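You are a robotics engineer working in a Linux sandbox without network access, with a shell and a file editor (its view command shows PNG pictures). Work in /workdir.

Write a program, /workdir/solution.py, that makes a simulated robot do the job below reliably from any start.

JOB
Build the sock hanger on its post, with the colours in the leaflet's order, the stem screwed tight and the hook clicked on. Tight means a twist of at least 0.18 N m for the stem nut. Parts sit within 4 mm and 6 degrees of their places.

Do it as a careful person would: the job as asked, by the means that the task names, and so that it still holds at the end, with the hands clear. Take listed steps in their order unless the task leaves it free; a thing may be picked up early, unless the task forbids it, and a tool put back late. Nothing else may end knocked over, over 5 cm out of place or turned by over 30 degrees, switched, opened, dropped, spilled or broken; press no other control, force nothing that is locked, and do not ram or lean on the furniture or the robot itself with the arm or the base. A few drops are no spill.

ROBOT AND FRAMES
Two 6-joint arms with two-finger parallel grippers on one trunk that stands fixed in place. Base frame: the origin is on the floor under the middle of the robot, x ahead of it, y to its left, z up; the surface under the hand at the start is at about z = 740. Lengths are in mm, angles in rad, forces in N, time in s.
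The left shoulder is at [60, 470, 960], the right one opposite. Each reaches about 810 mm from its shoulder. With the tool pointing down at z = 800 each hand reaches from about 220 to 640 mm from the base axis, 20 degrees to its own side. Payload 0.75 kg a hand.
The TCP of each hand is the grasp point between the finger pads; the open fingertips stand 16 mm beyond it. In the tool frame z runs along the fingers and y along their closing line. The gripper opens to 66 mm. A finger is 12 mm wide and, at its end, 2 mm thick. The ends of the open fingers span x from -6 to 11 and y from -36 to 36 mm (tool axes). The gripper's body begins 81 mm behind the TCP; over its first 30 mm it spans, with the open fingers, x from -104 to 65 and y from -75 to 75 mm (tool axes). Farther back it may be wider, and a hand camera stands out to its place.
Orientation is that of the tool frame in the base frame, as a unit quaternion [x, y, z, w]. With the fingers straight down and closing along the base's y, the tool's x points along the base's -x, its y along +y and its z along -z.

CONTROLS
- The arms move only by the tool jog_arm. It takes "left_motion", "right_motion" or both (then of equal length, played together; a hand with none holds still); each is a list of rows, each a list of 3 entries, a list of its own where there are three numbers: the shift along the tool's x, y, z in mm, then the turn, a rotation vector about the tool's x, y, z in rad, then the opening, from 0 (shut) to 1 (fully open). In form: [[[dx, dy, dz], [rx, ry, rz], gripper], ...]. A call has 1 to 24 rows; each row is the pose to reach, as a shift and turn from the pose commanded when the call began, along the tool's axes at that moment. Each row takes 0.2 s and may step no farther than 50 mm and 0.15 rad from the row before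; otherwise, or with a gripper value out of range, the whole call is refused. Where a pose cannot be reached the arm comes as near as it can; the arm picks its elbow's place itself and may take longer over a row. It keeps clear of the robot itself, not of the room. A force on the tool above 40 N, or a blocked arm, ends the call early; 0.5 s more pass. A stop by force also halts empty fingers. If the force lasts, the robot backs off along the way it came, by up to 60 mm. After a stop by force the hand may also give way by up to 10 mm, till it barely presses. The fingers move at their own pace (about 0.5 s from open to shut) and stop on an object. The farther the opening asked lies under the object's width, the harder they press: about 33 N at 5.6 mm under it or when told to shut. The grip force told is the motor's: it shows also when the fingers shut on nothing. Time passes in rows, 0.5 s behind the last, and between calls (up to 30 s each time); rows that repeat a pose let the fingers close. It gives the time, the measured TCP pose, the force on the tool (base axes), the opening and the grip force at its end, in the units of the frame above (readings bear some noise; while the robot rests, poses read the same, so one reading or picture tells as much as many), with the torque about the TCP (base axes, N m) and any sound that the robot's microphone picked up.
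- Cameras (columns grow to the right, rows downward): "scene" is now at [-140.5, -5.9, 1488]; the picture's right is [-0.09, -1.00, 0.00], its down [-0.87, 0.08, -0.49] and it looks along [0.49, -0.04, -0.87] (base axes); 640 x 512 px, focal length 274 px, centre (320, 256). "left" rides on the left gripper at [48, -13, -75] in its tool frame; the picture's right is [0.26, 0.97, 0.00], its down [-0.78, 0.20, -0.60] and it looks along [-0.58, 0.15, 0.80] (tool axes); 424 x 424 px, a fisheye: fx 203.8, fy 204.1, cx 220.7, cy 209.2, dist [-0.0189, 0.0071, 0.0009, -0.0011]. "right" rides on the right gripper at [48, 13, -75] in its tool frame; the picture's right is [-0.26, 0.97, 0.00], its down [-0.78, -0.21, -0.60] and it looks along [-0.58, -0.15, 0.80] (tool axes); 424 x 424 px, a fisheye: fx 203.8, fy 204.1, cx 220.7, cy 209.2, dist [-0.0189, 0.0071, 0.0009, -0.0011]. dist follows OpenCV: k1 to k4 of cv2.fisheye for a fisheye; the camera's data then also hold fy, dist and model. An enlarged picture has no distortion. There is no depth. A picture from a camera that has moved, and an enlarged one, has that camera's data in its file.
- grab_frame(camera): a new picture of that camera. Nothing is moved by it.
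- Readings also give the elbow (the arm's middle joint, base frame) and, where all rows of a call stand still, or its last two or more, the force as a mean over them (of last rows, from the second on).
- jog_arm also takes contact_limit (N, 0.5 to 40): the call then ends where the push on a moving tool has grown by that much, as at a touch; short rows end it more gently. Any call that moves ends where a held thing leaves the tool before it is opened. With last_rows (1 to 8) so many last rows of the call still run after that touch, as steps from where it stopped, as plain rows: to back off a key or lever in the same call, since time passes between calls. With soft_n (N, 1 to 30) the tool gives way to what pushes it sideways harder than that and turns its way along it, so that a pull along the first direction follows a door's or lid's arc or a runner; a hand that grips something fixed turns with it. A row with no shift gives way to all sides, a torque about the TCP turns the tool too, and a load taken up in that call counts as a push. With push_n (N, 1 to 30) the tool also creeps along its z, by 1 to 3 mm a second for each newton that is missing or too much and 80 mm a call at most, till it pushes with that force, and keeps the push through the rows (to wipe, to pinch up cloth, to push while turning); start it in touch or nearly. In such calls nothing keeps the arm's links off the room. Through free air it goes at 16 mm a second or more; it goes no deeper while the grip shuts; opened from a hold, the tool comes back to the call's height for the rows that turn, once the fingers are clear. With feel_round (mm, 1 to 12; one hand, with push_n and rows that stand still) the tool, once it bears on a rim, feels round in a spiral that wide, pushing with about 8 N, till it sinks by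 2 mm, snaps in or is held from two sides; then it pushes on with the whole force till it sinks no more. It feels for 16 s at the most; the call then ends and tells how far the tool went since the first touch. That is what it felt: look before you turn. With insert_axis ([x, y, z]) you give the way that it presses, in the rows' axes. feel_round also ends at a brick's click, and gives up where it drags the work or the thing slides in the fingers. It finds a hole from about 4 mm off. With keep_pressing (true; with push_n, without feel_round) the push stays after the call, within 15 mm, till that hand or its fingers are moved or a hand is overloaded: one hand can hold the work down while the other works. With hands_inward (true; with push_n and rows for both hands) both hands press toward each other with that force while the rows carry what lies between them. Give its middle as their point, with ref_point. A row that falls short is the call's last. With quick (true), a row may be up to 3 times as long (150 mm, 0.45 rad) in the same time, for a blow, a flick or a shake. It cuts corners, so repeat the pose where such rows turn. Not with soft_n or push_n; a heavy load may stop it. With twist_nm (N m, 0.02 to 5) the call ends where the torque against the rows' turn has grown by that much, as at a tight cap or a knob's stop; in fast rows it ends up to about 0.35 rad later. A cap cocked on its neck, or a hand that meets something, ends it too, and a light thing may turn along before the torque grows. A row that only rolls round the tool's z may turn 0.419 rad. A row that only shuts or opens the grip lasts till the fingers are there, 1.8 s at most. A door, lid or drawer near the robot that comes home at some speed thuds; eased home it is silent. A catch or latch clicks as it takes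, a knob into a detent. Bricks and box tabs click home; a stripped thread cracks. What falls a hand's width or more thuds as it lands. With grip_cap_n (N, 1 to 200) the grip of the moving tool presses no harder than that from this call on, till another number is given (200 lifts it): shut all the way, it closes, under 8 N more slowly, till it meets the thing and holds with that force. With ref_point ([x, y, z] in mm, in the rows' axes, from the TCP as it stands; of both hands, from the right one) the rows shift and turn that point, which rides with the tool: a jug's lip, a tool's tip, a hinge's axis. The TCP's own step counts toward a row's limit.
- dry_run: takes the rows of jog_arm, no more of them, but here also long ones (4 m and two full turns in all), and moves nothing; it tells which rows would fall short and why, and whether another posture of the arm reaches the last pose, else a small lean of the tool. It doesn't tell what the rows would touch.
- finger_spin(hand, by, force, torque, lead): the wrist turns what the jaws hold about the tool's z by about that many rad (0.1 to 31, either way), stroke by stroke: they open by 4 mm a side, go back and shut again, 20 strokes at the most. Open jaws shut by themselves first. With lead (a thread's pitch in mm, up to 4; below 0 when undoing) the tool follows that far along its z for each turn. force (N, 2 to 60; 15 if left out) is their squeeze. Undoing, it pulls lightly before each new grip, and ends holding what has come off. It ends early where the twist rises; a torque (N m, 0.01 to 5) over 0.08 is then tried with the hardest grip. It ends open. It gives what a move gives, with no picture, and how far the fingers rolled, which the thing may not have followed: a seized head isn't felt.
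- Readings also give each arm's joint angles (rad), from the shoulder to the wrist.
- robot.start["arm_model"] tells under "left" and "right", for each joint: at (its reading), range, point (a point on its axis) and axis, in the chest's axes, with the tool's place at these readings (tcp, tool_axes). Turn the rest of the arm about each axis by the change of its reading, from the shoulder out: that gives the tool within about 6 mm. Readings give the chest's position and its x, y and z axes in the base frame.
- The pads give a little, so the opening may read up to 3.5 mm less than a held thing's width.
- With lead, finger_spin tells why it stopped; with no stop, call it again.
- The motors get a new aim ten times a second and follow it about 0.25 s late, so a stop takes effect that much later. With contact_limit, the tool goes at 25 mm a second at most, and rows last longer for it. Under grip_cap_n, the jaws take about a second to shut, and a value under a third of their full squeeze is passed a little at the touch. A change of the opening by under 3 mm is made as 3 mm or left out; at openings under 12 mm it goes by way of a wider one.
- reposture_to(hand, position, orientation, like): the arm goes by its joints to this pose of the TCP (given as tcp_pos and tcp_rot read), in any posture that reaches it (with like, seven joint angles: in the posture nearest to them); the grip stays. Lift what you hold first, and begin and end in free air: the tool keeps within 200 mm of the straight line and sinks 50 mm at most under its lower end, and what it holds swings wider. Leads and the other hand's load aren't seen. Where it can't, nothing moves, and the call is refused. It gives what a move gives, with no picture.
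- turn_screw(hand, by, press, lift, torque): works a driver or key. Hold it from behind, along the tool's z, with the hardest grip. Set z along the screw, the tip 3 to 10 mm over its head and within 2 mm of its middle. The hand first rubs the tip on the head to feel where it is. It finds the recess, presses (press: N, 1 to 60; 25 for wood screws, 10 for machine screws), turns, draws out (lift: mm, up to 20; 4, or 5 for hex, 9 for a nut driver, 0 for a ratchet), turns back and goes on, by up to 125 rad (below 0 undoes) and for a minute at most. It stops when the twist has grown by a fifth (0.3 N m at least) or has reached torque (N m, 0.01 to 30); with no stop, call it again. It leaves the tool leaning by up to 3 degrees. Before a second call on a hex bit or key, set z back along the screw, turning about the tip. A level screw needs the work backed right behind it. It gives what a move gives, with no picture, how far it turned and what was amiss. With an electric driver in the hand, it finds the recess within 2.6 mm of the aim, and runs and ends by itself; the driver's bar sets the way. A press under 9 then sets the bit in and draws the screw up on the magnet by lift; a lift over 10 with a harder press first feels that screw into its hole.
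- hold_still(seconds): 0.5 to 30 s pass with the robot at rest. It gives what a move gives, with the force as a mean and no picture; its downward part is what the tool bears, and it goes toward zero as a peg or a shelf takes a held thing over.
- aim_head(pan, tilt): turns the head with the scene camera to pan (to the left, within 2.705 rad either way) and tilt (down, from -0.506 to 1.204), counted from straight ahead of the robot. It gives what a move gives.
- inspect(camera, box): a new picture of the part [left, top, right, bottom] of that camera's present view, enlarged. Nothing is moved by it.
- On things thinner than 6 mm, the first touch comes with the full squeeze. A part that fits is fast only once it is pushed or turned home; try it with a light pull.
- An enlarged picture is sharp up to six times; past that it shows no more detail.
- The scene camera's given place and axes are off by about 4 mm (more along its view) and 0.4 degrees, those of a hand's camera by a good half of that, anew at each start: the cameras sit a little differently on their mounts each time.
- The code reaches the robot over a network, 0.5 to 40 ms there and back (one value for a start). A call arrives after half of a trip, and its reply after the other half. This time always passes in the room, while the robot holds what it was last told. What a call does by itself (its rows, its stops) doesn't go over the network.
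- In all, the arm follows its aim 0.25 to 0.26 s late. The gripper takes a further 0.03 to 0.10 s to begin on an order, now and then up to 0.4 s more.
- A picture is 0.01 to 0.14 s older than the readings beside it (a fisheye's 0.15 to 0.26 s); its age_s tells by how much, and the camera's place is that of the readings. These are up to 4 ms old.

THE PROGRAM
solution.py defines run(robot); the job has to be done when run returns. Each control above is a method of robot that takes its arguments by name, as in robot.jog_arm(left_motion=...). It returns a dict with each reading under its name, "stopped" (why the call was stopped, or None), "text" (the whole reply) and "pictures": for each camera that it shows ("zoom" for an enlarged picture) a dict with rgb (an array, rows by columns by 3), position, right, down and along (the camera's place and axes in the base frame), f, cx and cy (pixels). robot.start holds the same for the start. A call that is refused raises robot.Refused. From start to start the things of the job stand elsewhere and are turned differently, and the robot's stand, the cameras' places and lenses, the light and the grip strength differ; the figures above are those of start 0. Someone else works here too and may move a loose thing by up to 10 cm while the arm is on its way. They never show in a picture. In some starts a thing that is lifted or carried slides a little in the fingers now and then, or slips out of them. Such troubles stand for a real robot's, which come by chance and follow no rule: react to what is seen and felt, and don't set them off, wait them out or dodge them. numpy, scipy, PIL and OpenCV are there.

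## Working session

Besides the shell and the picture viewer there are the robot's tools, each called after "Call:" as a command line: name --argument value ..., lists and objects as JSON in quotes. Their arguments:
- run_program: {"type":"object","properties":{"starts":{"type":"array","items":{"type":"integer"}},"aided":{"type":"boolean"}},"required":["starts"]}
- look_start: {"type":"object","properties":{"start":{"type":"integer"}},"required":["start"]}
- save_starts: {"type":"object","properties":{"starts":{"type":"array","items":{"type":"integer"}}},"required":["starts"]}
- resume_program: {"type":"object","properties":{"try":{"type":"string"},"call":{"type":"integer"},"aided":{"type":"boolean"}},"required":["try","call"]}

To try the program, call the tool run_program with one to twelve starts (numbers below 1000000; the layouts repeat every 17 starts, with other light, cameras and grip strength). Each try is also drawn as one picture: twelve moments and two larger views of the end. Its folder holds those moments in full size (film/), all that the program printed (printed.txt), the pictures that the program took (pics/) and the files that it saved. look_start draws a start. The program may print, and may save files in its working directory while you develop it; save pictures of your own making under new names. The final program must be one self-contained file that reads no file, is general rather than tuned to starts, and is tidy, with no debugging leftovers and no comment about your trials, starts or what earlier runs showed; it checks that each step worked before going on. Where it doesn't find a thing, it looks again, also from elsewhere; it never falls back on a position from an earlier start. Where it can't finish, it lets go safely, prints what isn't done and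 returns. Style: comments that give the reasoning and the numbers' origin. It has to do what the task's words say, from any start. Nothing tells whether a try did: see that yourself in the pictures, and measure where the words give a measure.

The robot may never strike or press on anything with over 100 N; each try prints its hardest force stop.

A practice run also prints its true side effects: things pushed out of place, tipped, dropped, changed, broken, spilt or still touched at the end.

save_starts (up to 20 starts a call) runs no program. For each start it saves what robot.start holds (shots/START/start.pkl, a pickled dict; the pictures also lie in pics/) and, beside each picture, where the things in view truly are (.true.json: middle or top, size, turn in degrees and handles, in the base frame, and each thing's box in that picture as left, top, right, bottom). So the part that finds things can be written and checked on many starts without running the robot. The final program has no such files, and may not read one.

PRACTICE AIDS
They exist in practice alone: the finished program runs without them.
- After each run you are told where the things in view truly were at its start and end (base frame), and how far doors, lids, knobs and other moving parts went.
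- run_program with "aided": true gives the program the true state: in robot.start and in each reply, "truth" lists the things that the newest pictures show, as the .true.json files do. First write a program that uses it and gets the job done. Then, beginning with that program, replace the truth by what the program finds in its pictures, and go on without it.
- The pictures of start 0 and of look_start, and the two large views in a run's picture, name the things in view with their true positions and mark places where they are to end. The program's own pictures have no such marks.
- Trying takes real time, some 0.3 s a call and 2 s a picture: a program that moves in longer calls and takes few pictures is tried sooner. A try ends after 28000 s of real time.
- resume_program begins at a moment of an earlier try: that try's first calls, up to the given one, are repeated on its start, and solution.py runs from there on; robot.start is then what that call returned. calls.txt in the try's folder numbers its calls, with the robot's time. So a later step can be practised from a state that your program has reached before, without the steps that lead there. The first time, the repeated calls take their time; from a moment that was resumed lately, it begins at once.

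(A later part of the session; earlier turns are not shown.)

View /workdir/runs/028_start312/film/10_947s.png

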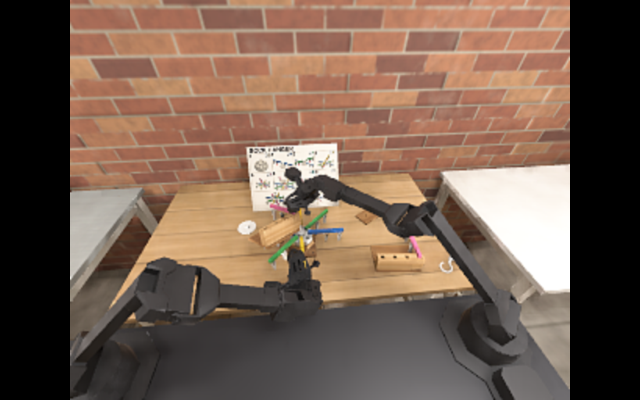

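```bash
cd /workdir; cat src/d_parts.py src/c_arm.py
```

```text
# ---------------------------------------------------------------------------
# The parts; their sizes are fitted to enlarged pictures from several sides
# ---------------------------------------------------------------------------

TABLE = 740.0
TABLE_FRONT, TABLE_SIDE = 230.0, 650.0    # from the post that is screwed to it to the table's edges
HUB_LEVEL = 823.0             # the hub's top face, which is the origin of its frame
SOCKET_RADIUS, SOCKET_HALF = 30.55, 6.27
BOSS_TOP, STUD_RADIUS, STUD_TOP = 14.4, 3.85, 48.0
# A peg arm's origin lies on its tenon's axis, level with the bar's underside; x runs along the bar.
BAR_END, BAR_TOP, BAR_HALF, TENON = 138.0, 14.0, 6.0, 22.0
STAR_RADIUS = SOCKET_RADIUS + BAR_END
# Disc, nut and hook have their origin at the mouth of their hole and z along it.
DISC_RADIUS, DISC_PLATE, DISC_BOSS, DISC_TOP = 40.0, 3.6, 14.0, 18.0
NUT_RADIUS, NUT_BODY, NUT_COLLAR, NUT_TOP = 14.2, (20.0, 46.0), 52.0, 66.0
CAP_RADIUS, CAP_TOP, WIRE_RADIUS, LOOP_RADIUS, LOOP_MIDDLE = 9.0, 22.0, 3.7, 20.4, 66.5
COLOURS = ("blue", "green", "yellow", "pink")


def hub_shape():
    hub = Shape("white")
    hub.prism(polygon(8, 41 / np.cos(22.5 * DEG), 22.5 * DEG), -20, 0, edges="ts")
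    hub.cylinder(15.9, 0, BOSS_TOP).cylinder(STUD_RADIUS, BOSS_TOP, STUD_TOP, edges="st")
    for k in range(8):
        square = polygon(4, SOCKET_HALF * 2 ** 0.5, 45 * DEG) + [SOCKET_RADIUS, 0]
        square = apply(rot_z(k * 45 * DEG), np.c_[square, np.zeros(4)])
        for a, b in zip(square, np.roll(square, 1, 0)):
            hub.line(a, b, unit(square.mean(0) - (a + b) / 2))
    return hub


def post_shape():
    """The cup that holds the hub, and the foot plate under it, in the hub's frame."""
    post = Shape("wood").prism(polygon(8, 50 / np.cos(22.5 * DEG), 22.5 * DEG), -83, -20, edges="")
    return post.box((-56, 56), (-56, 56), (-83, -72), edges="")


def arm_shape(colour, top_glance=0.2):
    arm = Shape(colour, 1.2)
    arm.top_glance = top_glance
    arm.rounded_box((-BAR_HALF, BAR_END), (-BAR_HALF, BAR_HALF), (0, BAR_TOP), 0.8)
    arm.rounded_box((-BAR_HALF, BAR_HALF), (-BAR_HALF, BAR_HALF), (-TENON, 1.5), 0.8, (2, 1))
    arm.painted = 2
    for x in (69, 123):                                   # the two clothes pegs
        arm.box((x - 7, x + 7), (-10, 10), (-58, -3), edges="")
    return arm


def rack_shape():
    """The stretch of a rack that belongs to one peg arm, in that arm's frame."""
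    rack = Shape("wood").box((-19, 19), (-22, 22), (-72, -1.5), edges="")
    return rack.box((-26, 96), (-22, 22), (-72, -60), edges="")


def board_shape():
    """The small board with two upright pins that lies about on the table."""
    board = Shape("red wood").box((-35, 35), (-75, 75), (0, 8), edges="t")
    board.painted = 1
    for y in (-40, 40):
        board.cylinder(4, 8, 23, shift(y=y), "")
    return board


def leaflet_shape():
    """An A3 sheet that leans back by 30 degrees, and the room under it; x runs up the sheet from its foot."""
    sheet = Shape("white", 5.0).box((0, 300), (-212, 212), (-2, 0), edges="t")
    sheet.painted = 1
    return sheet.solid([(x, y, z) for x, z in ((7, -12), (280, -12), (75, -130)) for y in (-200, 200)])


def disc_shape():
    disc = Shape("white").cylinder(DISC_RADIUS, 0, DISC_PLATE, edges="bt")
    return disc.cylinder(DISC_BOSS, DISC_PLATE, DISC_TOP, edges="ts").ring(4.4, DISC_TOP, hole=True)


def nut_shape():
    nut = Shape("teal", 1.0).cylinder(10.9, 0, NUT_BODY[0], edges="bs").ring(3.8, 0, hole=True)
    nut.cylinder(NUT_RADIUS, *NUT_BODY, edges="s").ring(13.7, NUT_BODY[0]).ring(13.7, NUT_BODY[1])
    return nut.cylinder(8.4, NUT_BODY[1], NUT_COLLAR, edges="ts").cylinder(3.9, NUT_COLLAR, NUT_TOP, edges="ts")


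def hook_shape():
    """The wire leaves the cap along z, bends off towards x and curls back over the axis."""
    hook = Shape("white", 1.0).cylinder(CAP_RADIUS, 0, CAP_TOP)
    a = np.linspace(60, 302, 10) * DEG
    wire = np.vstack([CAP_TOP * EZ, 35.7 * EZ, LOOP_MIDDLE * EZ + LOOP_RADIUS * np.c_[np.sin(a), 0 * a, -np.cos(a)]])
    for a, b in zip(wire, wire[1:]):
        along = unit(b - a)
        hook.cylinder(WIRE_RADIUS, 0, norm(b - a), pose(np.c_[np.cross(EY, along), EY, along], a), "s")
    return hook


@functools.lru_cache(None)
def gripper_shape(width):
    """Fingers, rail, wrist and both cameras in the tool frame, as the other hand's camera shows them."""
    gripper = Shape("white", halo=1.5)
    levels = ((16, (-1.4, 8), (0, 2)), (-55, (-30, 26), (6.8, 28)), (-75, (-30, 26), (6.8, 35)))
    for s in (1, -1):
        gripper.solid([(x, s * (width / 2 + y), z) for z, xs, ys in levels for x in xs for y in ys])
    gripper.box((-24, 24), (-77, 77), (-104, -77), edges="")
    gripper.box((-42, 30), (-40, 40), (-200, -77), edges="")
    gripper.box((-112, -42), (-24, 24), (-142, -90), edges="")
    return gripper.box((30, 64), (-25, 25), (-100, -78), edges="")


def fingertip_shape(width):
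    """The last 25 mm of both fingers, exactly enough to tell how the hand's own camera sits."""
    tips = Shape("black", 0.8)
    for s in (1, -1):
        end, root = ([(x, s * (width / 2 + y), z) for x in xs for y in ys[::int(np.sign(x))]]
                     for z, xs, ys in ((15.5, (-1.4, 8), (0, 2)), (-9.5, (-10.1, 12.3), (2.4, 15))))
        for k in range(4):
            tips.line(end[k - 1], end[k]).line(end[k], root[k])
        tips.solid(end + root)
    return tips


HUB, POST, RACK, BOARD = hub_shape(), post_shape(), rack_shape(), board_shape()
DISC, NUT, HOOK = disc_shape(), nut_shape(), hook_shape()
LEAFLET, LEAFLET_LEAN = leaflet_shape(), rot_y(-60 * DEG)
# The table's top, the black platform and the arms' feet on it.
FURNITURE = Shape("wood").box((-500, 1200), (-900, 900), (500, TABLE), edges="")
FURNITURE.box((-500, 175), (-900, 900), (TABLE, 835), edges="")
FURNITURE.box((-40, 140), (395, 545), (835, 1000), edges="").box((-40, 140), (-545, -395), (835, 1000), edges="")
# The robot keeps a fingertip some 75 mm from the middle of its other wrist, hence the wide end.
FOREARM_SHAPE = Shape("white").box((-45, 45), (-45, 45), (-40, FOREARM), edges="")
FOREARM_SHAPE.cylinder(58, FOREARM - 55, FOREARM + 55, edges="")
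ARMS = {colour: arm_shape(colour) for colour in COLOURS}
# Against the light, a bar's top face loses its colour even when seen from 30 degrees above.
GLARING_ARMS = {colour: arm_shape(colour, 0.5) for colour in COLOURS}

# The ways each part can lie: a pose, and the turns about the vertical that make a difference.
ALL_ROUND = np.arange(0, 360, 10) * DEG
HUB_RESTS = [(shift(z=HUB_LEVEL), [0.0])]
RACK_LEVEL, DROOP = 809.5, 2 * DEG            # in a rack an arm droops, and points away from the robot
RACK_RESTS = [(shift(z=RACK_LEVEL) @ rot_y(DROOP), np.arange(-75, 76, 5) * DEG)]
# On the table an arm stands on its pegs or lies on either side.
LOOSE_ARM_RESTS = [(shift(z=TABLE + z) @ rot_x(roll * DEG), np.arange(0, 360, 6) * DEG)
                   for z, roll in ((58, 0), (8, 90), (8, -90))]
BOARD_RESTS = [(shift(z=TABLE), np.arange(0, 180, 6) * DEG)]
DISC_RESTS = [(shift(z=TABLE), [0.0])]
NUT_RESTS = [(shift(z=TABLE + NUT_RADIUS) @ rot_y(90 * DEG), ALL_ROUND)]
HOOK_RESTS = [(shift(z=TABLE + CAP_RADIUS + 1) @ rot_y(94 * DEG) @ rot_z(s * 90 * DEG), ALL_ROUND) for s in (1, -1)]


# ---------------------------------------------------------------------------
# Arm kinematics; the lengths follow from the joint points in robot.start["arm_model"]
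# ---------------------------------------------------------------------------

UPPER_ARM, FOREARM, WRIST_TO_TCP, UPPER_BEND = 305.94, 300.0, 199.7, 0.1974
# The joints' ranges less a margin. The wrist stays bent, since its neighbours spin round
# when it passes through straight, and so does the elbow (0.197 is straight).
JOINT_LOW = np.array([-2.9, -1.7, 0.34, -2.9, 0.22, -3.02])
JOINT_HIGH = np.array([2.9, 1.15, 3.0, 2.9, 2.12, 3.02])


def shoulder(side):
    """side is +1 for the right arm and -1 for the left, whose rolling joints count the other way."""
    return np.array([60.0, -470.0 * side, 960.0])


def joint_frames(side, q):
    q = np.moveaxis(np.asarray(q, float), -1, 0)
    waist = shift(*shoulder(side)) @ rot_z(side * q[0])
    elbow = waist @ rot_y(q[1] + UPPER_BEND) @ shift(z=UPPER_ARM) @ rot_y(q[2] - UPPER_BEND)
    wrist = elbow @ rot_z(side * q[3]) @ shift(z=FOREARM) @ rot_y(q[4])
    return waist, elbow, wrist, wrist @ rot_z(side * q[5]) @ shift(z=WRIST_TO_TCP)


def forward(side, q):
    return joint_frames(side, q)[3]


def jacobian(side, q):
    waist, elbow, wrist, tool = joint_frames(side, q)
    joints = ((waist, 2, side), (waist, 1, 1), (elbow, 1, 1), (elbow, 2, side), (wrist, 1, 1), (wrist, 2, side))
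    axes = np.array([F[:3, k] * sign for F, k, sign in joints])
    levers = np.array([tool[:3, 3] - F[:3, 3] for F, _, _ in joints])
    return np.c_[np.cross(axes, levers), axes].T


def inverse(side, T):
    """The elbow-up joint angles for T; beyond reach, those of the stretched arm."""
    w = T[..., :3, 3] - WRIST_TO_TCP * T[..., :3, 2] - shoulder(side)
    d = np.linalg.norm(w, axis=-1)
    down = np.arccos(w[..., 2] / d)
    upper = down - np.arccos(np.clip((UPPER_ARM ** 2 + d * d - FOREARM ** 2) / (2 * UPPER_ARM * d), -1, 1))
    fore = down + np.arccos(np.clip((FOREARM ** 2 + d * d - UPPER_ARM ** 2) / (2 * FOREARM * d), -1, 1))
    M = rot_y(-fore) @ rot_z(-heading(w)) @ T
    return np.stack([side * heading(w), upper - UPPER_BEND, fore - upper + UPPER_BEND,
                     side * np.arctan2(M[..., 1, 2], M[..., 0, 2]), np.arccos(np.clip(M[..., 2, 2], -1, 1)),
                     side * np.arctan2(M[..., 2, 1], -M[..., 2, 0])], -1)


def joint_room(q):
    return np.minimum(q - JOINT_LOW, JOINT_HIGH - q).min(-1)


def tool_at(p, towards, lean):
    """Fingers down at p, leaning by lean towards a heading; the camera is on the side they lean from."""
    return shift(*p) @ rot_z(towards) @ rot_y(np.pi - lean)


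def eased(rows):
    """Shares 0..1 of a move that takes so many rows at full pace; a long one starts and ends slower."""
    n = max(1, int(np.ceil(rows)))
    steps = np.r_[0.5, np.ones(n - 1), 0.5] if n > 2 else np.ones(n)
    return np.cumsum(steps) / steps.sum()


# ---------------------------------------------------------------------------
# One hand: true poses in, rows out
# ---------------------------------------------------------------------------

FULL_OPENING = 66.0
# What makes the true pose differ from the one read: six joint zeros, the sag of the three
# pitching joints, and what the fingertips leave unknown of the camera's seat (shift and turn).
# Their likely sizes:
ERROR_SIZES = np.r_[np.array([1.2, 1.2, 1.2, 2.5, 2.5, 2.5, 0.4, 0.4, 0.4]) * DEG, [0.7] * 3, [0.25 * DEG] * 3]
# How far a joint's command has to lead it (rad) to keep it sliding against its friction,
# backward and forward, as measured in free air. Each hand refines its own copy as it goes.
SLIDING_LEAD = np.array([[-0.003, -0.033, -0.014, -0.002, -0.004, -0.002],
                         [0.003, -0.003, 0.002, 0.002, 0.001, 0.002]])
LEAD_PLAY = np.array([0.003, 0.015, 0.01, 0.001, 0.004, 0.001])
STIFFNESS = np.array([80, 300, 260, 45, 45, 10])      # N m per rad that a joint trails its command


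class Link:
    """The robot's calls, and the newest reply that had readings."""

    def __init__(self, robot):
        self.robot, self.reply = robot, robot.start
        self.heard = ""                       # the sounds picked up since this was last cleared

    def ask(self, name, **arguments):
        try:
            return getattr(self.robot, name)(**arguments)
        except self.robot.Refused as refusal:
            raise Trouble(f"{name} was refused: {refusal}")

    def call(self, name, **arguments):
        self.reply = self.ask(name, **arguments)
        self.heard += str(self.reply.get("heard", ""))
        if self.reply.get("heard") or self.reply["stopped"]: say('HEARD', self.reply.get("heard"), self.reply["stopped"])  # DEV
        return self.reply

    def enlarge(self, camera, uv, margin, least):
        """An enlarged picture that holds these pixels of the camera, at least least pixels high."""
        size = np.array(self.robot.start["pictures"][camera]["rgb"].shape[1::-1], float)
        low, high = np.clip(uv.min(0) - margin, 0, size), np.clip(uv.max(0) + margin, 0, size)
        half = size / 2 * min(1.0, max(((high - low) / size).max(), least / size[1]))
        middle = np.clip((low + high) / 2, half, size - half)
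        box = np.r_[middle - half, middle + half].round().astype(int).tolist()
        return View(self.ask("inspect", camera=camera, box=box)["pictures"]["zoom"])


class Hand:
    def __init__(self, link, name):
        self.link, self.name, self.side = link, name, 1 if name == "right" else -1
        self.errors = np.zeros(len(ERROR_SIZES))
        self.fix = np.eye(4)                  # what the cameras add to the error model at this place
        self.lead = SLIDING_LEAD.copy()
        self.command = None                   # the commanded pose, while it is known
        self.opening = self.width
        self.load = self.grasp = None         # the thing in the fingers, and how it was taken
        self.posts = []                       # while it watches the other hand: (cost, pose) to do so from
        self.lens = link.reply["pictures"][name]
        self.mount = inv(self.reading) @ View(self.lens).camera
        self.seat = np.zeros(6)               # the camera's nudge on its mount, as the fingertips show it

    def told(self, key):
        return self.link.reply[f"{self.name}_{key}"]

    @property
    def width(self):
        return float(self.told("grip_width"))

    def shut_on(self, width):
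        """Whether the fingers are shut on a thing this wide; the pads give by up to 3.5 mm."""
        return -4.0 < self.width - width < 1.5

    @property
    def reading(self):
        return pose(Rotation.from_quat(self.told("tcp_rot")).as_matrix(), self.told("tcp_pos"))

    @property
    def joints(self):
        """The joint readings, sharpened by the TCP reading, which has the finer digits."""
        q = np.delete(np.array(self.told("joint angles"), float), 2)
        J = jacobian(self.side, q)[:3] / 0.1
        miss = (self.reading[:3, 3] - forward(self.side, q)[:3, 3]) / 0.1
        return q + np.linalg.solve(J.T @ J + np.eye(6) / 0.0006 ** 2, J.T @ miss)

    def leave(self):
        """Forget what holds only for the place where the hand has been."""
        self.fix, self.posts = np.eye(4), []

    def offsets(self, q, errors=None):
        errors = self.errors if errors is None else errors
        pitch = np.cumsum(q[..., [1, 2, 4]], -1) + [UPPER_BEND, 0, 0]
        return errors[:6] + (np.sin(pitch) * errors[6:9]) @ np.eye(6)[[1, 2, 4]]

    def pose_at(self, q):
        return self.fix @ forward(self.side, q + self.offsets(q))

    def joints_for(self, T):
        q = inverse(self.side, inv(self.fix) @ T)
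        return q - self.offsets(q - self.offsets(q))

    def room(self, T):
        """By how much (rad) the joints stay inside their limits at T; below 0 it is out of reach."""
        q = self.joints_for(T)
        return np.minimum(joint_room(q), joint_room(q + self.offsets(q) * [0, 0, 1, 0, 0, 0]))

    @property
    def at(self):
        return self.pose_at(self.joints)

    @property
    def gripper(self):
        return gripper_shape(round(self.width)), self.at

    def true_camera(self, q, given, errors):
        return (forward(self.side, q + self.offsets(q, errors)) @ inv(forward(self.side, q))
                @ given @ nudged(np.eye(4), self.seat + errors[9:]))

    @property
    def eye(self):
        """The camera's true pose in the tool frame."""
        return self.mount @ nudged(np.eye(4), self.seat + self.errors[9:])

    # -- pictures -----------------------------------------------------------

    def pixels(self, P):
        """Fisheye pixels of points given in the tool frame."""
        Q = apply(inv(self.eye), P)
        angle = np.arctan2(np.hypot(Q[:, 0], Q[:, 1]), Q[:, 2])
        angle = angle * (1 + self.lens["dist"][0] * angle ** 2 + self.lens["dist"][1] * angle ** 4)
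        return unit(Q[:, :2]) * (self.lens["f"] * angle)[:, None] + [self.lens["cx"], self.lens["cy"]]

    def look(self, points, margin=12):
        """An enlarged picture round the points. Its camera is the true one, not the one given."""
        uv = self.pixels(apply(inv(self.at), np.atleast_2d(points)))
        view = self.link.enlarge(self.name, uv, margin, 75)
        view.given, view.joints = view.camera, self.joints
        view.camera = self.fix @ self.true_camera(view.joints, view.given, self.errors)
        view.hiders = [self.gripper]
        return view

    # -- motion -------------------------------------------------------------

    def command_for(self, q):
        """The pose to command for these joint angles; a pose cannot ask for an elbow beyond straight."""
        return forward(self.side, np.maximum(q, [-9, -9, UPPER_BEND + 0.07, -9, -9, -9]))

    def aim(self, q):
        """Command these joint angles outright, which also tells the pose that rows count from."""
        self.command, T = None, self.command_for(q)
        self.link.call("reposture_to", hand=self.name, position=T[:3, 3].tolist(),
                       orientation=Rotation.from_matrix(T[:3, :3]).as_quat().tolist(),
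                       like=list(self.told("joint angles")))
        self.command = T

    def commanded(self):
        """The commanded pose. No reading tells it, so after a stop it is set anew where the hand is."""
        if self.command is None:
            self.aim(self.joints + self.lead.mean(0))
        return self.command

    def rows(self, poses):
        """The motion argument that commands these poses (as the motors count), a row each."""
        rows, turn = [], np.zeros(3)
        for S in inv(self.commanded()) @ poses:
            short_way = rotvec(S)                         # past half a turn it has to go on the long way round
            turn = min(short_way, short_way - 2 * np.pi * unit(short_way), key=lambda v: norm(v - turn))
            rows.append([S[:3, 3].tolist(), turn.tolist(), float(np.clip(self.opening / FULL_OPENING, 0, 1))])
        return {self.name + "_motion": rows}

    def barred(self, path):
        """Whether the robot would cut this path of joint angles short, to keep clear of itself."""
        marks = path[np.unique(np.linspace(0, len(path) - 1, 24).round().astype(int))]
        text = self.link.ask("dry_run", **self.rows(self.command_for(marks + self.lead.mean(0))))["text"]
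        if "every row" not in text: say('DRY', text[:200])  # DEV
        return "would meet" in text

    def send(self, poses, **options):
        """Command these poses, a row each. Returns why it stopped or was cut short, or None."""
        for start in range(0, len(poses), 24):
            chunk = poses[start:start + 24]
            reply = self.link.call("jog_arm", **self.rows(chunk), **options)
            short = "out of reach" in reply["text"]
            if short: say('SHORT', [v for k, v in reply.items() if 'out of reach' in k])  # DEV
            self.command = None if reply["stopped"] or short or "push_n" in options else chunk[-1]
            if reply["stopped"] or short and "would meet" in reply["text"]:
                return reply["stopped"] or "it came too near the robot itself"
        return None

    def play(self, aims, **options):
        """Command these joint angles, with more rows put in where a step is too long for one."""
        poses, last = [], self.commanded()
        for T in self.command_for(aims):
            d = gap(last, T)
            n = int(max(norm(d[:3]) / 48, norm(d[3:]) / 0.145)) + 1
            poses += [nudged(last, d * (i + 1) / n) for i in range(n)]
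            last = T
        return self.send(poses, **options)

    def leading(self, path):
        """The commands that take the joints along a path, each led by what its friction takes."""
        way = np.clip(np.diff(np.vstack([self.joints, path]), axis=0) / 0.0004, -1, 1)
        middle = self.lead.mean(0)
        return path + middle + way * (self.lead[1] - middle), way[-1]

    def follow(self, path, **options):
        """Move along a path of joint angles through free air, and learn from where it ends."""
        aims, way = self.leading(np.array(path))
        # Joints left under load creep on, so the command ends in the middle of their friction.
        stopped = self.play(np.vstack([aims, aims[-1], path[-1] + self.lead.mean(0)]), **options)
        if stopped:
            raise Trouble(f"the {self.name} arm was stopped: {stopped}")
        miss = path[-1] - self.joints
        for j in np.nonzero((np.abs(way) == 1) & (np.abs(miss) < 0.02))[0]:
            self.lead[int(way[j] > 0), j] += 0.5 * np.clip(miss[j], -0.004, 0.004)
        self.lead = np.clip(self.lead, SLIDING_LEAD - LEAD_PLAY, SLIDING_LEAD + LEAD_PLAY)

    def line(self, target, pace=20.0, start=None):
        """Joint angles along the straight way to target, pace mm a row at most, eased at both ends."""
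        start = self.at if start is None else start
        d = gap(start, target)
        shares = eased(max(norm(d[:3]) / pace, norm(d[3:]) / (0.004 * pace + 0.02)))
        return self.joints_for(np.array([nudged(start, d * s) for s in shares]))

    def swing(self, a, b, pace=40.0):
        """From joint angles a to b with every joint turning evenly: it keeps within reach and limits."""
        marks = forward(self.side, np.linspace(a, b, 7))
        steps = np.array([gap(A, B) for A, B in zip(marks, marks[1:])])
        rows = 6 * max(np.linalg.norm(steps[:, :3], axis=1).max() / pace,
                       np.linalg.norm(steps[:, 3:], axis=1).max() / (0.0035 * pace))
        return a + np.outer(eased(rows), b - a)

    def settle(self, target, tolerance=0.7, tries=4):
        """Small moves until the TCP reads within tolerance of target. Returns what is left (mm)."""
        for _ in range(tries):
            d = gap(self.at, target)
            if norm(d[:3]) < tolerance and norm(d[3:]) < (0.3 + 0.5 * tolerance) * DEG:
                break
            self.aim(self.leading(self.joints_for(target)[None])[0][0])
        return norm(gap(self.at, target)[:3])

    def back_off(self, far):
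        """Draw the fingers back along themselves, leaning them a little if the arm's reach asks for it."""
        T = self.at @ shift(z=-far)
        axis = unit(np.cross(shoulder(self.side) - T[:3, 3], T[:3, 2]))
        leaning = np.array([nudged(T, np.r_[0, 0, 0, axis * a * DEG]) for a in sorted(range(-15, 16), key=abs)])
        self.follow(self.line(leaning[np.minimum(self.room(leaning), 0).argmax()], 12))

    def pushing(self, q, force, point):
        """By how much the command leads the joint angles q when the tool pushes through a point."""
        wrench = np.r_[force, np.cross(point - self.pose_at(q)[:3, 3], force)]
        return jacobian(self.side, q).T @ wrench / 1000 / STIFFNESS

    def bear(self, q, force, point):
        """With the tool blocked at the joint angles q, push with this force through a point.

        A command that merely lay beyond the work would also shove it sideways and twist it.
        """
        way, middle = np.sign(np.linalg.solve(jacobian(self.side, q), np.r_[force, 0, 0, 0])), self.lead.mean(0)
        return self.play(np.tile(q + middle + way * (self.lead[1] - middle) + self.pushing(q, force, point), (3, 1)))

    def relax(self):
        """Stop pressing: command the pose that the hand has."""
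        self.play((self.joints + self.lead.mean(0))[None])

    def grip(self, opening):
        self.opening = opening
        self.send([self.commanded()] * 3)
```

```bash
cd /workdir; cat src/i_mounting.py src/j_job.py
```

```text
# ---------------------------------------------------------------------------
# Mounting the parts
# ---------------------------------------------------------------------------

def height(seat, T):
    return float((inv(seat.T) @ T)[2, 3])


def present(world, hand, seat, attempt=0):
    """Hold the load over its seat, with the other hand watching. Returns the way in, another at each attempt."""
    thing, mate = hand.load, world.other(hand)
    costs = seat.costs(hand, [hand.grasp], world.standing(), 1.0)[:, 0]
    ways = seat.ways[np.argsort(costs)[:max(1, (costs < costs.min() + 0.9).sum())]]
    way = ways[attempt % len(ways)]
    say('way', np.argsort(costs)[attempt % len(ways)], np.sort(costs)[:len(ways)])  # DEV
    tools = way @ inv(thing.held)
    if norm((mate.at - seat.T)[:3, 3]) < 170:
        world.park(mate)
    world.go(hand, tools[0])
    watch(world, hand, thing, way[[0, -1]], np.array([tools[0], tools[-1], tools[-1] @ shift(z=-APPROACH)]))
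    return way


def take_aim(world, hand, seat, part):
    """Measure and correct until the load hangs at this pose, just clear of its seat."""
    thing = hand.load
    for turn in range(4):
        if not measure(world, hand, thing, seat, two_sides=turn > 0):
            raise Trouble(f"the cameras do not find the {thing.name} over its seat")
        slip = gap(hand.grasp.T, inv(thing.held))
        if norm(slip[:3]) > 8 or norm(slip[3:]) > 8 * DEG:    # the way in was chosen for another grasp
            hand.grasp = Grasp(inv(thing.held), hand.grasp.width, 0, hand.grasp.mounts)
            raise Trouble(f"the {thing.name} has slid in the fingers")
        target = part @ inv(thing.held)
        off = norm(gap(hand.at @ thing.held, part)[:3])
        if off > 3:
            hand.follow(hand.line(target, 6))
        hand.settle(target, 0.6)
        if turn and off < 3:
            break


def drive(hand, path, pushes=0.0):
    """Go along a path of joint angles in touch with the work."""
    stopped = hand.play(hand.leading(path)[0] + pushes)
    if stopped:
        raise Trouble(f"the {hand.name} arm was stopped: {stopped}")


def press(hand, start, *tools):
    """Go slowly through these poses. The arm is soft: 3 mm too far presses with 2 N."""
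    drive(hand, np.vstack([hand.line(T, 2, before) for before, T in zip((start,) + tools, tools)]))


def insert(world, hand, seat):
    """Lead the load into its seat, as far as it goes with a light push."""
    thing = hand.load

    def caught():
        """Well below the rim; had it slid down outside, it would be over 12 mm off to one side."""
        seen = measure(world, hand, thing, seat)
        x, y, z = (inv(seat.T) @ hand.at @ thing.held)[:3, 3]
        return seen and z < seat.mouth - 5 and np.hypot(x, y) < 7

    for attempt in range(5):
        way = present(world, hand, seat, attempt)
        take_aim(world, hand, seat, way[1])
        press(hand, *way[1:-1] @ inv(thing.held))
        say('  deep', fmt(gap(np.eye(4), inv(seat.T) @ hand.at @ thing.held)))  # DEV
        if caught():
            break
        if thing not in world.arms:                       # a round hole can be found by feel
            hand.relax()
            hand.send([hand.commanded()] * 2, push_n=6, feel_round=3, insert_axis=(-hand.commanded()[2, :3]).tolist())
            say('  felt', hand.link.reply['text'][-300:])  # DEV
            if caught():
                break
        hand.follow(hand.line(way[0] @ inv(thing.held), 6))
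    else:
        raise Trouble(f"the {thing.name} does not go into its place")
    press(hand, hand.at, shift(z=-4) @ way[-1] @ inv(thing.held))
    thing.mounted = True
    thing.T = shift(z=max(0.0, height(seat, hand.at @ thing.held)) - height(seat, way[-1])) @ way[-1]


def come_over(world, thing, seat, grasps):
    """Bring the best suited hand 12 mm above one of these grasps of a mounted part, and measure there.

    Returns the hand and the grasp.
    """
    costs = [pick_costs(hand, thing.T, grasps, world.standing(thing)) for hand in world.hands]
    h, k = np.unravel_index(np.argmin(costs), np.shape(costs))
    if np.isinf(costs[h][k]):
        raise Trouble(f"no hand can get at the {thing.name} in its place")
    hand, grasp = world.hands[h], grasps[k]
    above = shift(z=12) @ thing.T @ grasp.T
    world.park(world.other(hand))
    hand.opening = grasp.width and grasp.width + PICK_GAP
    world.go(hand, above @ shift(z=-30))
    hand.follow(hand.line(above, 10))
    watch(world, hand, thing, thing.T[None], np.array([above, thing.T @ grasp.T, above @ shift(z=-APPROACH)]))
    measure(world, hand, thing, seat)
    hand.settle(shift(z=12) @ thing.T @ grasp.T, 1.0)
    return hand, grasp


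def seen_home(world, hand, thing, seat, tolerance):
    seen = measure(world, hand, thing, seat)
    say('  seated', thing.name, seen, fmt(gap(np.eye(4), inv(seat.T) @ thing.T)))  # DEV
    return seen and height(seat, thing.T) < tolerance


def press_home(world, hand, thing, seat):
    """A bar or disc that stands proud would hold the nut up: press it down with shut fingertips."""
    if hand.load is thing:
        let_go(hand)
    pokes, tolerance = (DISC_POKES, 2.0) if thing is world.disc else (ARM_POKES, 1.2)
    for overshoot in (6, 10, 16):
        if seen_home(world, hand, thing, seat, tolerance):
            return
        hand = come_over(world, thing, seat, pokes)[0]
        above = hand.at
        press(hand, above, shift(z=-12 - height(seat, thing.T) - overshoot) @ above)
        hand.follow(hand.line(above, 10))
        hand.back_off(25)
    if not seen_home(world, hand, thing, seat, tolerance):
        raise Trouble(f"the {thing.name} is not all the way down")


PITCH, THREAD = 1.25, 8.0     # an M8 thread; the nut takes it up over the last 8 mm
TIGHT = 0.18 + 0.05           # the twist asked for (N m), and what a reading of it may be off
STROKE_STEP = 8 * DEG         # just under the most that one row may turn


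def plan_stroke(world, nut):
    """The hand and the tool's poses for the longest clockwise stroke round the nut.

    No hand reaches the nut from straight above, so the tool leans and swings round it.
    """
    turns, best = np.arange(2 * np.pi, -2 * np.pi, -STROKE_STEP), (None, [])
    for hand, grasp in itertools.product(world.hands, SCREW_GRASPS):
        tools = nut.T @ rot_z(turns) @ grasp.T
        q = hand.joints_for(tools)
        able = (hand.room(tools) > 0.08) & (hand.room(tools @ shift(z=-40)) > -0.05) & (q[:, 4] > 0.4)
        able[1:] &= np.abs(np.diff(q, axis=0)).max(1) < 0.45
        able[able] = hand_clearance(hand, tools[able], grasp.width + 18, world.standing(nut)) > 6
        for ok, run in itertools.groupby(range(len(turns)), able.item):
            run = list(run)
            if ok and len(run) > len(best[1]):
                best = hand, tools[run]
    if len(best[1]) < 5:
        raise Trouble("no hand can turn the stem nut")
    return best


def stroke(hand, nut, tools, steps, force):
    """Swing through the tool's poses in so many steps, and give the torque about the vertical after each.

    The hand keeps the height that it has and bears down, so that the thread takes and the hub,
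    which sits loosely in its cup, is not lifted.
    """
    level = shift(z=(hand.at - tools[0])[2, 3])
    for part in np.array_split(hand.joints_for(level @ tools[1:]), steps):
        drive(hand, part, [hand.pushing(q, -force * EZ, nut.T[:3, 3]) for q in part])
        yield hand.told("wrist_torque")[2]


def screw_tight(world, hand, nut, seat):
    """Screw the nut down stroke by stroke, the last of them in small steps, until it is tight."""
    if hand.load is nut:
        let_go(hand)
    left = height(seat, nut.T) if measure(world, hand, nut, seat) else 0.0
    nut.T = seat.T @ shift(z=THREAD / 2)
    hand, tools = plan_stroke(world, nut)
    steps, wide = len(tools) - 1, 2 * NUT_RADIUS + 18
    lead = PITCH * steps * STROKE_STEP / (2 * np.pi)
    world.park(world.other(hand))
    hand.opening = wide
    world.go(hand, tools[0] @ shift(z=-40))
    hand.follow(hand.line(tools[0], 10))
    say('stroke', hand.name, len(tools), 'lean %.0f' % (angle_between(tools[0][:3, 2], -EZ) / DEG), 'left %.1f' % left)  # DEV
    # The torque that is read has the joints' friction in it, alike in every stroke. An empty stroke tells it.
    frictions = list(stroke(hand, nut, tools, steps, 0))
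    say('  frictions', np.array(frictions))  # DEV
    for _ in range(int((THREAD + 3) / lead)):
        drive(hand, hand.joints_for(tools[-2::-1]))
        hand.settle(tools[0], 2.0, 3)
        hand.grip(0)
        if not hand.shut_on(2 * NUT_RADIUS):
            raise Trouble("the fingers missed the stem nut")
        left, twists = left - lead, [0.0]
        z0 = (hand.at - tools[0])[:3, 3]  # DEV
        idle = frictions if left < 1 else frictions[-1:]
        for torque, friction in zip(stroke(hand, nut, tools, len(idle), 6), idle):
            twists.append(torque - friction)
            if min(twists[-2:]) > TIGHT:                  # two readings, since one alone may be a stray
                break
        say('  twists %.1f' % left, np.array(twists[1:]), hand.width, z0, (hand.at - tools[-1])[:3, 3], hand.told('force'))  # DEV
        hand.relax()
        hand.grip(wide)
        if min(twists[-2:]) > TIGHT:
            break
    else:
        raise Trouble("the stem nut does not come tight")
    nut.T = seat.T
    hand.back_off(30)
    watch(world, hand, nut, nut.T[None], hand.at[None])
    if not seen_home(world, hand, nut, seat, 2.0):
        raise Trouble("the stem nut is not down on the disc")
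    nut.T = seat.T
    print(f"The stem nut is down, and tightened with {twists[-1]:.2f} N m.")


def push_until_click(hand, seat, give):
    """Push down ever harder, until the click or until the fingers have slid by give mm; then let go."""
    q, z = hand.joints, hand.at[2, 3]
    for force in range(6, 31, 3):                         # a push fit takes 5 to about 25 N
        stopped = hand.bear(q, -force * EZ, seat.T[:3, 3])
        say('  push', force, hand.at[:3, 3] - hand.pose_at(q)[:3, 3], hand.told('force'), hand.width)  # DEV
        if stopped or hand.link.reply.get("heard") or hand.at[2, 3] < z - give:
            break
    hand.relax()
    let_go(hand)


def click_on(world, hand, hook, seat):
    """A pinch on the cap slides at about 20 N. If that is too little, the fingers stand on the cap."""
    def clicked():
        return seen_home(world, hand, hook, seat, 3.0) and "snap" in world.link.heard

    if hand.load is hook:
        push_until_click(hand, seat, 3.5)
    if not clicked():
        hand, grasp = come_over(world, hook, seat, SHOULDER_GRASPS)
        hand.follow(hand.line(shift(z=2) @ hook.T @ grasp.T, 5))
        hand.grip(0)
        press(hand, hand.at, shift(z=-5) @ hand.at)
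        push_until_click(hand, seat, 8)
        if not clicked():
            raise Trouble("the hook has not clicked on")


# ---------------------------------------------------------------------------
# The job, and getting over mishaps
# ---------------------------------------------------------------------------

MISHAPS = (Trouble, ValueError, IndexError, cv2.error)    # a picture without the thing can upset a fit


def regroup(world, keep=True):
    """After a mishap: get both hands clear of the work, and keep or set down what they still hold."""
    world.link.call("hold_still", seconds=1)
    for hand in world.hands:
        if hand.load and hand.shut_on(hand.grasp.width) and not hand.load.mounted:
            hand.follow(hand.line(raised(hand, hand.at, 25), 8))
        else:
            let_go(hand)
    for hand in world.hands:
        if hand.load is None:
            world.park(hand)
    for hand in world.hands:
        if hand.load and not keep:
            set_aside(world, hand)
            world.park(hand)


def persist(world, step, *arguments):
    """Do a step, and after a mishap take it up again from the state that things are then in.

    After every second mishap the part is set down, to be looked at and taken afresh.
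    """
    for mishaps in range(6):
        try:
            for hand in world.hands:
                hand.leave()
            if mishaps:
                regroup(world, keep=mishaps % 2 == 1)
            return step(world, *arguments)
        except MISHAPS as trouble:
            say('TROUBLE', trouble, '' if isinstance(trouble, Trouble) else traceback.format_exc()); snap(world, 'trouble')  # DEV
            if mishaps == 5:
                raise
            print(f"Trying again, since {trouble}.")


def mount(world, thing, seat, finish):
    """Bring a part into its seat, unless it is there already, and finish it off."""
    hand = world.hands[0]
    fallen = sighting(world, thing, head_views(world)) if thing.mounted else None
    if fallen is not None:
        thing.T, thing.mounted = fallen, False
    if not thing.mounted:
        hand = fetch(world, thing, seat)
        world.link.heard = ""
        insert(world, hand, seat)
    finish(world, hand, thing, seat)
    snap(world, thing.name + ' done')  # DEV


def pair_off(world, colour, angle):
    """Both arms of a colour, each with the socket that it is the easier to bring to.

    The one nearer the hub goes first, since it may stand in the other's way.
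    """
    arms = [arm for arm in world.arms if arm.shape is ARMS[colour]]
    for arm in arms:
        if arm.T is None:
            find(world, arm)
    arms.sort(key=lambda arm: norm(apply(arm.T, BAR_END / 2 * EX) - world.hub.T[:3, 3]))
    seats = [arm_seat(world, angle + turn, world.standing(*arms)) for turn in (0, np.pi)]

    def cost(order):
        plans = [plan_for(world, arm, seat) for arm, seat in zip(arms, order)]
        return sum(plan.cost if plan else 100 for plan in plans)

    return zip(arms, min((seats, seats[::-1]), key=cost))


def top_parts(world):
    """Disc, nut and hook in the leaflet's order, each with its seat and what finishes it off."""
    hub, disc, nut, level = world.hub, world.disc, world.nut, BOSS_TOP + DISC_TOP
    return [(disc, peg_seat(world, BOSS_TOP, STUD_TOP, 0, [hub, *world.arms]), press_home),
            (nut, peg_seat(world, level, STUD_TOP, THREAD, [disc, hub]), screw_tight),
            (world.hook, peg_seat(world, level + NUT_COLLAR, level + NUT_TOP, 2, [nut, disc]), click_on)]


def build(world, done):
    colours = persist(world, survey)
    snap(world, 'surveyed', colours=colours)  # DEV
    for thing, seat, _ in top_parts(world):
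        persist(world, clear_away, thing, seat)
    for arm, goal in rack_moves(world, colours):
        persist(world, drag_rack, arm, goal)
    for colour, angle in colours:
        for arm, seat in persist(world, pair_off, colour, angle):
            persist(world, mount, arm, seat, press_home)
            done.append(arm)
    for thing, seat, finish in top_parts(world):
        persist(world, mount, thing, seat, finish)
        done.append(thing)


def withdraw(world):
    """Set down whatever is still held, and take both hands away."""
    if any(hand.load for hand in world.hands):
        regroup(world, keep=False)
    for hand in world.hands:
        world.park(hand)


def run(robot):
    robot = Counted(robot)  # DEV
    world, done = World(robot), []
    WORLD.append(world)  # DEV
    for step, arguments in ((build, [done]), (functools.partial(persist, step=withdraw), [])):
        try:
            step(world, *arguments)
        except MISHAPS as trouble:
            print(f"Giving up, since {trouble}.")
    missing = [thing.name for thing in world.parts if thing not in done]
    print("Not done: " + ", ".join(missing) if missing else "The sock hanger is built.")
    say('END', missing); save()  # DEV
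```

```bash
cd /workdir; cat src/f_survey.py; sed -n 1,30p dev/off.py; cat dev/base.py | head -60; grep -n "" runs/028_start312/calls.txt | sed -n 836,862p | cut -c1-220
```

```text
# ---------------------------------------------------------------------------
# Finding the things from the head, reading the leaflet, calibrating the arms
# ---------------------------------------------------------------------------

WORK_AREA = ((200, 860), (-640, 640))     # as far as the hands can reach
FOUND = 0.5                               # true fits score 0.6 to 0.8, false ones under 0.45
FAINT = 0.36                              # white on white scores from 0.4, and 0.2 where it is lost


def head_views(world):
    """Enlarged pictures from the head that cover the work area."""
    for hand in world.hands:
        world.park(hand)
    return [world.look(list(itertools.product((240, 800), (y - 240, y + 240), (TABLE, 830))), 0)
            for y in (-350, 0, 350)]


def overviews(world):
    """Sets of pictures of the table: from the head, then from each free hand over its own side."""
    yield head_views(world)
    for hand, (x, y) in itertools.product(world.hands, ((300, 420), (480, 420), (300, 200), (450, 230))):
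        spot = np.array([x + 70, -y * hand.side, TABLE])
        T = tool_at([x, spot[1], 1000], heading(spot - shoulder(hand.side)), 20 * DEG)
        if hand.load is None and hand.room(T) > 0.05:
            world.go(hand, T)
            yield [hand.look(spot + list(itertools.product((-130, 130), (-150, 150), [0])), 0)]
            world.park(hand)


def sighting(world, thing, views):
    """The pose at which these views show a thing; None if they do not.

    What is known hides it, but for the racks and their other colours: those may have gone with it.
    """
    known = [other for other in world.things[1:] if (other is not thing or thing.mounted) and other.T is not None]
    hiders = [(other.shape, other.T) for other in known
              if other.shape is thing.shape or not (other.racked and thing.racked)]
    # It can be neither where its twin is nor under the leaflet, though much there looks like it.
    taken = [(other.shape, other.T) for other in known if other.shape in (thing.shape, LEAFLET)]
    area = np.array(WORK_AREA)
    if world.post.T is not None:
        area[1] = np.clip(area[1], *world.post.T[1, 3] + np.array([-1, 1]) * (TABLE_SIDE - 15))
    for fit in search(thing.shape, thing.rests, views, hiders + [hand.gripper for hand in world.hands], area,
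                      RACK if thing.racked else None):
        if fit.score > FOUND and clearance(apply(fit.T, thing.shape.skin)[None], 0, taken)[0] > -3:
            return fit.T
    return None


def find(world, thing, *view_sets):
    """Look for a thing all over the table: in the views at hand, then in new ones from elsewhere."""
    for views in itertools.chain(view_sets, overviews(world)):
        T = sighting(world, thing, views)
        if T is not None:
            return world.move(thing, T)
    thing.T = None
    raise Trouble(f"the {thing.name} is not in sight")


def find_leaflet(world, hub):
    """The leaflet is the big white sheet behind the hub. Returns its pose and a close picture."""
    whole = View(world.link.ask("grab_frame", camera="scene")["pictures"]["scene"])
    sheet = np.array(list(itertools.product(np.arange(-30, 330, 24), np.arange(-240, 241, 24), [0])))
    on = (np.abs(sheet[:, 0] - 150) < 150) & (np.abs(sheet[:, 1]) < 212)
    feet = np.array(list(itertools.product(np.arange(170, 500, 8), np.arange(-300, 301, 8), [0])))
    feet = feet + [*hub[:2, 3], TABLE]
    white = sample(whole.likeness("white"), whole.project(feet[:, None] + apply(LEAFLET_LEAN, sheet)))
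    T = shift(*feet[np.argmax(white[:, on].mean(1) - white[:, ~on].mean(1))]) @ LEAFLET_LEAN
    view = world.look(apply(T, LEAFLET.corners), 10)
    fit = refine(LEAFLET, T, spread([10, 10, 4], [1, 2, 6]), [view], sigmas=(16, 8, 4, 2, 1.2))
    if fit.score < FOUND:
        raise Trouble("the leaflet is not in sight")
    return fit.T, view


def read_leaflet(view, T):
    """The colours in the order of the steps, each with the heading of its two sockets.

    Steps 2 to 5 each show their part in the panel's corner; the view from above shows the star,
    its top being the side away from the robot. The places are in mm on the sheet.
    """
    def colours(patches):
        tints = []
        for patch in patches:
            L = np.log(sample(view.rgb, view.project(apply(T, patch))[None])[0] + 6)
            chroma = L[:, ::2] - L[:, 1:2]
            tint = chroma - np.median(chroma, 0)          # against the paper round the print
            tints.append(unit(np.linalg.norm(tint, axis=1) @ tint))
        match = np.array(tints) @ unit([CHROMA[colour][1] for colour in COLOURS]).T
        order = max(itertools.permutations(range(4)), key=lambda order: match[range(4), order].sum())
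        if match[range(4), order].min() < 0.6:
            raise Trouble("the leaflet's colours cannot be made out")
        return [COLOURS[k] for k in order]

    square = np.array(list(itertools.product(np.arange(-7, 7.1, 0.7), np.arange(-9, 9.1, 0.7), [0])))
    steps = colours([square + place for place in ((260, 9, 0), (260, -92, 0), (260, -193, 0), (173, 111, 0))])
    ray = np.array(list(itertools.product(np.r_[-33:-13, 14:34], np.arange(-4.5, 4.6, 0.5), [0])))
    star = colours([apply(shift(44, -101) @ rot_z(k * 45 * DEG), ray) for k in range(4)])
    return [(colour, star.index(colour) * 45 * DEG) for colour in steps]


def fit_errors(hands, seen_from, hub):
    """The arms' errors and the hub's place that make all sightings of the hub agree."""
    def errors(x, hand):
        return x[3:].reshape(2, -1)[hands.index(hand)] * ERROR_SIZES

    def hub_at(x):
        return shift(*x[:2]) @ hub @ rot_z(x[2] * DEG)

    def misses(x):
        # A sighting is good to about 0.4 mm and 0.2 degrees.
        return np.concatenate([x[3:], x[:3] / 20] + [
            gap(hub_at(x), hand.true_camera(q, given, errors(x, hand)) @ seen) / np.repeat([0.4, 0.2 * DEG], 3)
            for hand, q, given, seen in seen_from])

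    start = np.concatenate([np.zeros(3)] + [hand.errors / ERROR_SIZES for hand in hands])
    x = least_squares(misses, start, loss="soft_l1").x
    for hand in hands:
        hand.errors = errors(x, hand)
    return hub_at(x)


def seat_camera(hand):
    """Where the hand's camera sees its own fingertips tells how it sits on its mount."""
    tips = fingertip_shape(hand.width)
    view = hand.look(apply(hand.at, tips.corners), 8)
    view.hiders = []
    fit = locate(tips, hand.at, spread(2.5, 0.1), [view], reach=8)
    note('tips', view=pack(view), T=fit.T); say('tips', hand.name, '%.2f' % fit.score, fmt(gap(np.eye(4), inv(hand.at) @ fit.T)))  # DEV
    if fit.score > FOUND:
        hand.seat[:3] = (hand.at - fit.T)[:3, 3] @ view.camera[:3, :3]


def calibrate(world, hub):
    """Each hand looks at the hub from several sides. Returns the hub's pose as both agree on it."""
    seen_from = []
    for hand in world.hands:
        towards, count = heading(hub[:3, 3] - shoulder(hand.side)), 0
        for turn, lean, back, up in ((0, 20, 90, 85), (45, 30, 60, 80), (-45, 30, 60, 80), (0, 35, 50, 75),
                                     (0, 5, 130, 70), (25, 15, 180, 95), (-20, 20, 110, 90), (0, 10, 170, 110)):
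            way = towards + turn * DEG * hand.side
            T = tool_at(hub[:3, 3] - polar(back, way, -up), way, lean * DEG)
            if count == 5 or hand.room(T) < 0.05:
                continue
            if not hand.seat.any():
                seat_camera(hand)
            world.go(hand, T)
            view = hand.look(apply(hub, HUB.corners), 12 if count else 35)
            fit = locate(HUB, hub, spread(15, 5), [view], [], 15 if count else 45, 2 if count else 5)
            note('cal', view=pack(view), T=fit.T); say('cal', hand.name, '%.2f' % fit.score, fmt(gap(hub, fit.T)))  # DEV
            if fit.score > FOUND:
                count += 1
                seen_from.append((hand, view.joints, view.given, inv(view.camera) @ fit.T))
                hub = fit_errors(world.hands, seen_from, hub)
        if count < 3:
            raise Trouble(f"the {hand.name} hand's camera does not find the hub")
        world.park(hand)
    return hub


def survey(world):
    """Find all things and calibrate the arms. Returns the leaflet's colours with their headings."""
    world.head_fix = np.eye(4)
    for thing in world.things[1:]:
        thing.T = None
    views = head_views(world)
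    find(world, world.hub, views)
    world.post.T = world.hub.T
    world.leaflet.T, close = find_leaflet(world, world.hub.T)
    colours = read_leaflet(close, world.leaflet.T)
    for thing in (*world.parts, world.board):
        world.move(thing, sighting(world, thing, views))
    # The head's camera sits a little off, and all that it saw is off alike.
    hub = calibrate(world, world.hub.T)
    world.head_fix = shift(*(hub - world.hub.T)[:3, 3])
    for thing in world.things[1:]:
        if thing.T is not None:
            thing.T = hub if thing.shape in (HUB, POST) else world.head_fix @ thing.T
    for thing in world.parts:
        if thing.T is None:
            find(world, thing)
    return colours
# offline restore of a snapshot, with the kinematic stand-in
exec(open('/workdir/dev/kin.py').read())
def offline(run,label,k=-1):
    L=load(run); S=[e for e in L if e['tag']=='snap' and e['label']==label][k]
    class R:
        class Refused(Exception): pass
    R.start=dict(S['start']); R.start['pictures']={c:{**p,'rgb':np.zeros(p['rgb'],np.uint8)} for c,p in R.start['pictures'].items()}
    W=World(R); W.head_fix=S['head_fix']
    for t,row in zip(W.things,S['things']):
        t.T,t.held,t.mounted=row[1:4]
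        if t in W.arms and (row[4] is False or not isinstance(row[4], (bool, type(None)))): t.racked, t.rests = False, LOOSE_ARM_RESTS
    for h,(d,ld,g) in zip(W.hands,S['hands']):
        h.__dict__.update(d); h.opening=float(h.opening); h.load=ld and W.things[ld]; h.grasp=g and Grasp(**g)
        if h.command is not None: _put(h,inverse(h.side,h.command))
    return W
import glob, pickle, json, sys, time
for _f in sorted(glob.glob('/workdir/src/[a-y]_*.py')): exec(compile(open(_f).read(),_f,'exec'))
np.set_printoptions(precision=2, suppress=True, linewidth=200)
def draw(view, items, hiders=(), sc=1):
    im=view.rgb.astype(np.uint8)[:,:,::-1].copy()
    if sc!=1: im=cv2.resize(im,None,fx=sc,fy=sc,interpolation=cv2.INTER_CUBIC)
    for shape,T in items:
        t=Trace(shape,T,view,hiders)
        for (u,v),k in zip((t.uv+0.5)*sc-0.5,t.kind):
            cv2.circle(im,(int(u*16),int(v*16)),12,[(255,0,0),(0,0,255),(0,255,0)][k],-1,cv2.LINE_AA,4)
    return im
def sheet(ims,cols,out='/workdir/pics/m.png',sc=1):
    ims=[cv2.resize(i,None,fx=sc,fy=sc,interpolation=cv2.INTER_AREA) for i in ims] if sc!=1 else ims
    H=max(i.shape[0] for i in ims);W=max(i.shape[1] for i in ims); rows=(len(ims)+cols-1)//cols
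    g=np.zeros((rows*H,cols*W,3),np.uint8)
    for k,i in enumerate(ims): g[k//cols*H:k//cols*H+i.shape[0],k%cols*W:k%cols*W+i.shape[1]]=i
    cv2.imwrite(out,g)
def label(im,t):
    cv2.putText(im,t,(3,16),0,0.55,(0,0,0),3); cv2.putText(im,t,(3,16),0,0.55,(0,255,255),1); return im
def reading(r,h): return pose(Rotation.from_quat(r[h+'_tcp_rot']).as_matrix(), r[h+'_tcp_pos'])
def fmt(d): return '%s mm %s deg'%(np.round(d[:3],2),np.round(d[3:]/DEG,2))
def measure(make, x0, data, iters=4, sigma=1.5, hiders=None):
    """data: list of [views, T]; shape parameters x and poses are fitted together"""
    x=np.array(x0,float)
    for it in range(iters):
        S=make(x); A=np.eye(len(x))*1e-2; b=np.zeros(len(x))
        for n,d in enumerate(data):
            hd=hiders[n] if hiders else ()
            f=refine(S,d[1],d[0],d[1],d[2] if len(d)>2 else spread(10,10),hd,sigmas=(4,2,sigma)); d[1]=f.T
            Js=[];Gs=[];es=[];ws=[]
            for v in d[0]:
                t=Trace(S,f.T,v,hd)
                if len(t.P)<5: continue
                t.search(10); off,sure,J=t.residuals(f.T,sigma*(2 if it<iters-2 else 1))
                G=np.zeros((len(off),len(x)))
                for k in range(len(x)):
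                    y=x.copy(); y[k]+=0.01
                    P2=make(y).edges(apply(inv(f.T),v.camera[:3,3]))[0] if False else CACHE(make,y).edges(apply(inv(f.T),v.camera[:3,3]))[0]
                    from scipy.spatial import cKDTree
                    dd,ii=cKDTree(P2).query(t.P); dP=(P2[ii]-t.P)/0.01; dP[dd>0.05]=0
                    G[:,k]=((dP@f.T[:3,:3].T)*J[:,:3]).sum(1)
                Js.append(J);Gs.append(G);es.append(off);ws.append(sure)
            J=np.vstack(Js);G=np.vstack(Gs);e=np.concatenate(es);w=np.concatenate(ws)[:,None]
            Hp=np.linalg.inv(J.T@(J*w)+np.linalg.inv(d[2] if len(d)>2 else spread(10,10)))
            A+=G.T@(G*w)-G.T@(J*w)@Hp@J.T@(G*w); b+=G.T@(w[:,0]*e)-G.T@(J*w)@Hp@J.T@(w[:,0]*e)
        x+=np.linalg.solve(A,b)
    print('x',x,'sd',np.sqrt(np.diag(np.linalg.inv(A))))
    return x
_c={}
def CACHE(make,y):
    k=(id(make),tuple(y))
    if k not in _c: _c[k]=make(y)
    return _c[k]
def unpack(d):
    v=View.__new__(View); v.__dict__.update(d); v.rgb=d['rgb'].astype(np.float32); v.smooth=cv2.GaussianBlur(v.rgb,(0,0),0.9); v._likeness={}; v.hiders=[(gripper_shape(round(w)),T) for w,T in d.get('own',[])]; return v
def load(run):
    import os
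    d=sorted(glob.glob('/workdir/runs/%s*'%run))[0]
    return pickle.load(open(d+'/log.pkl','rb'))
def scatter(series,W=420,H=330,title=''):
```

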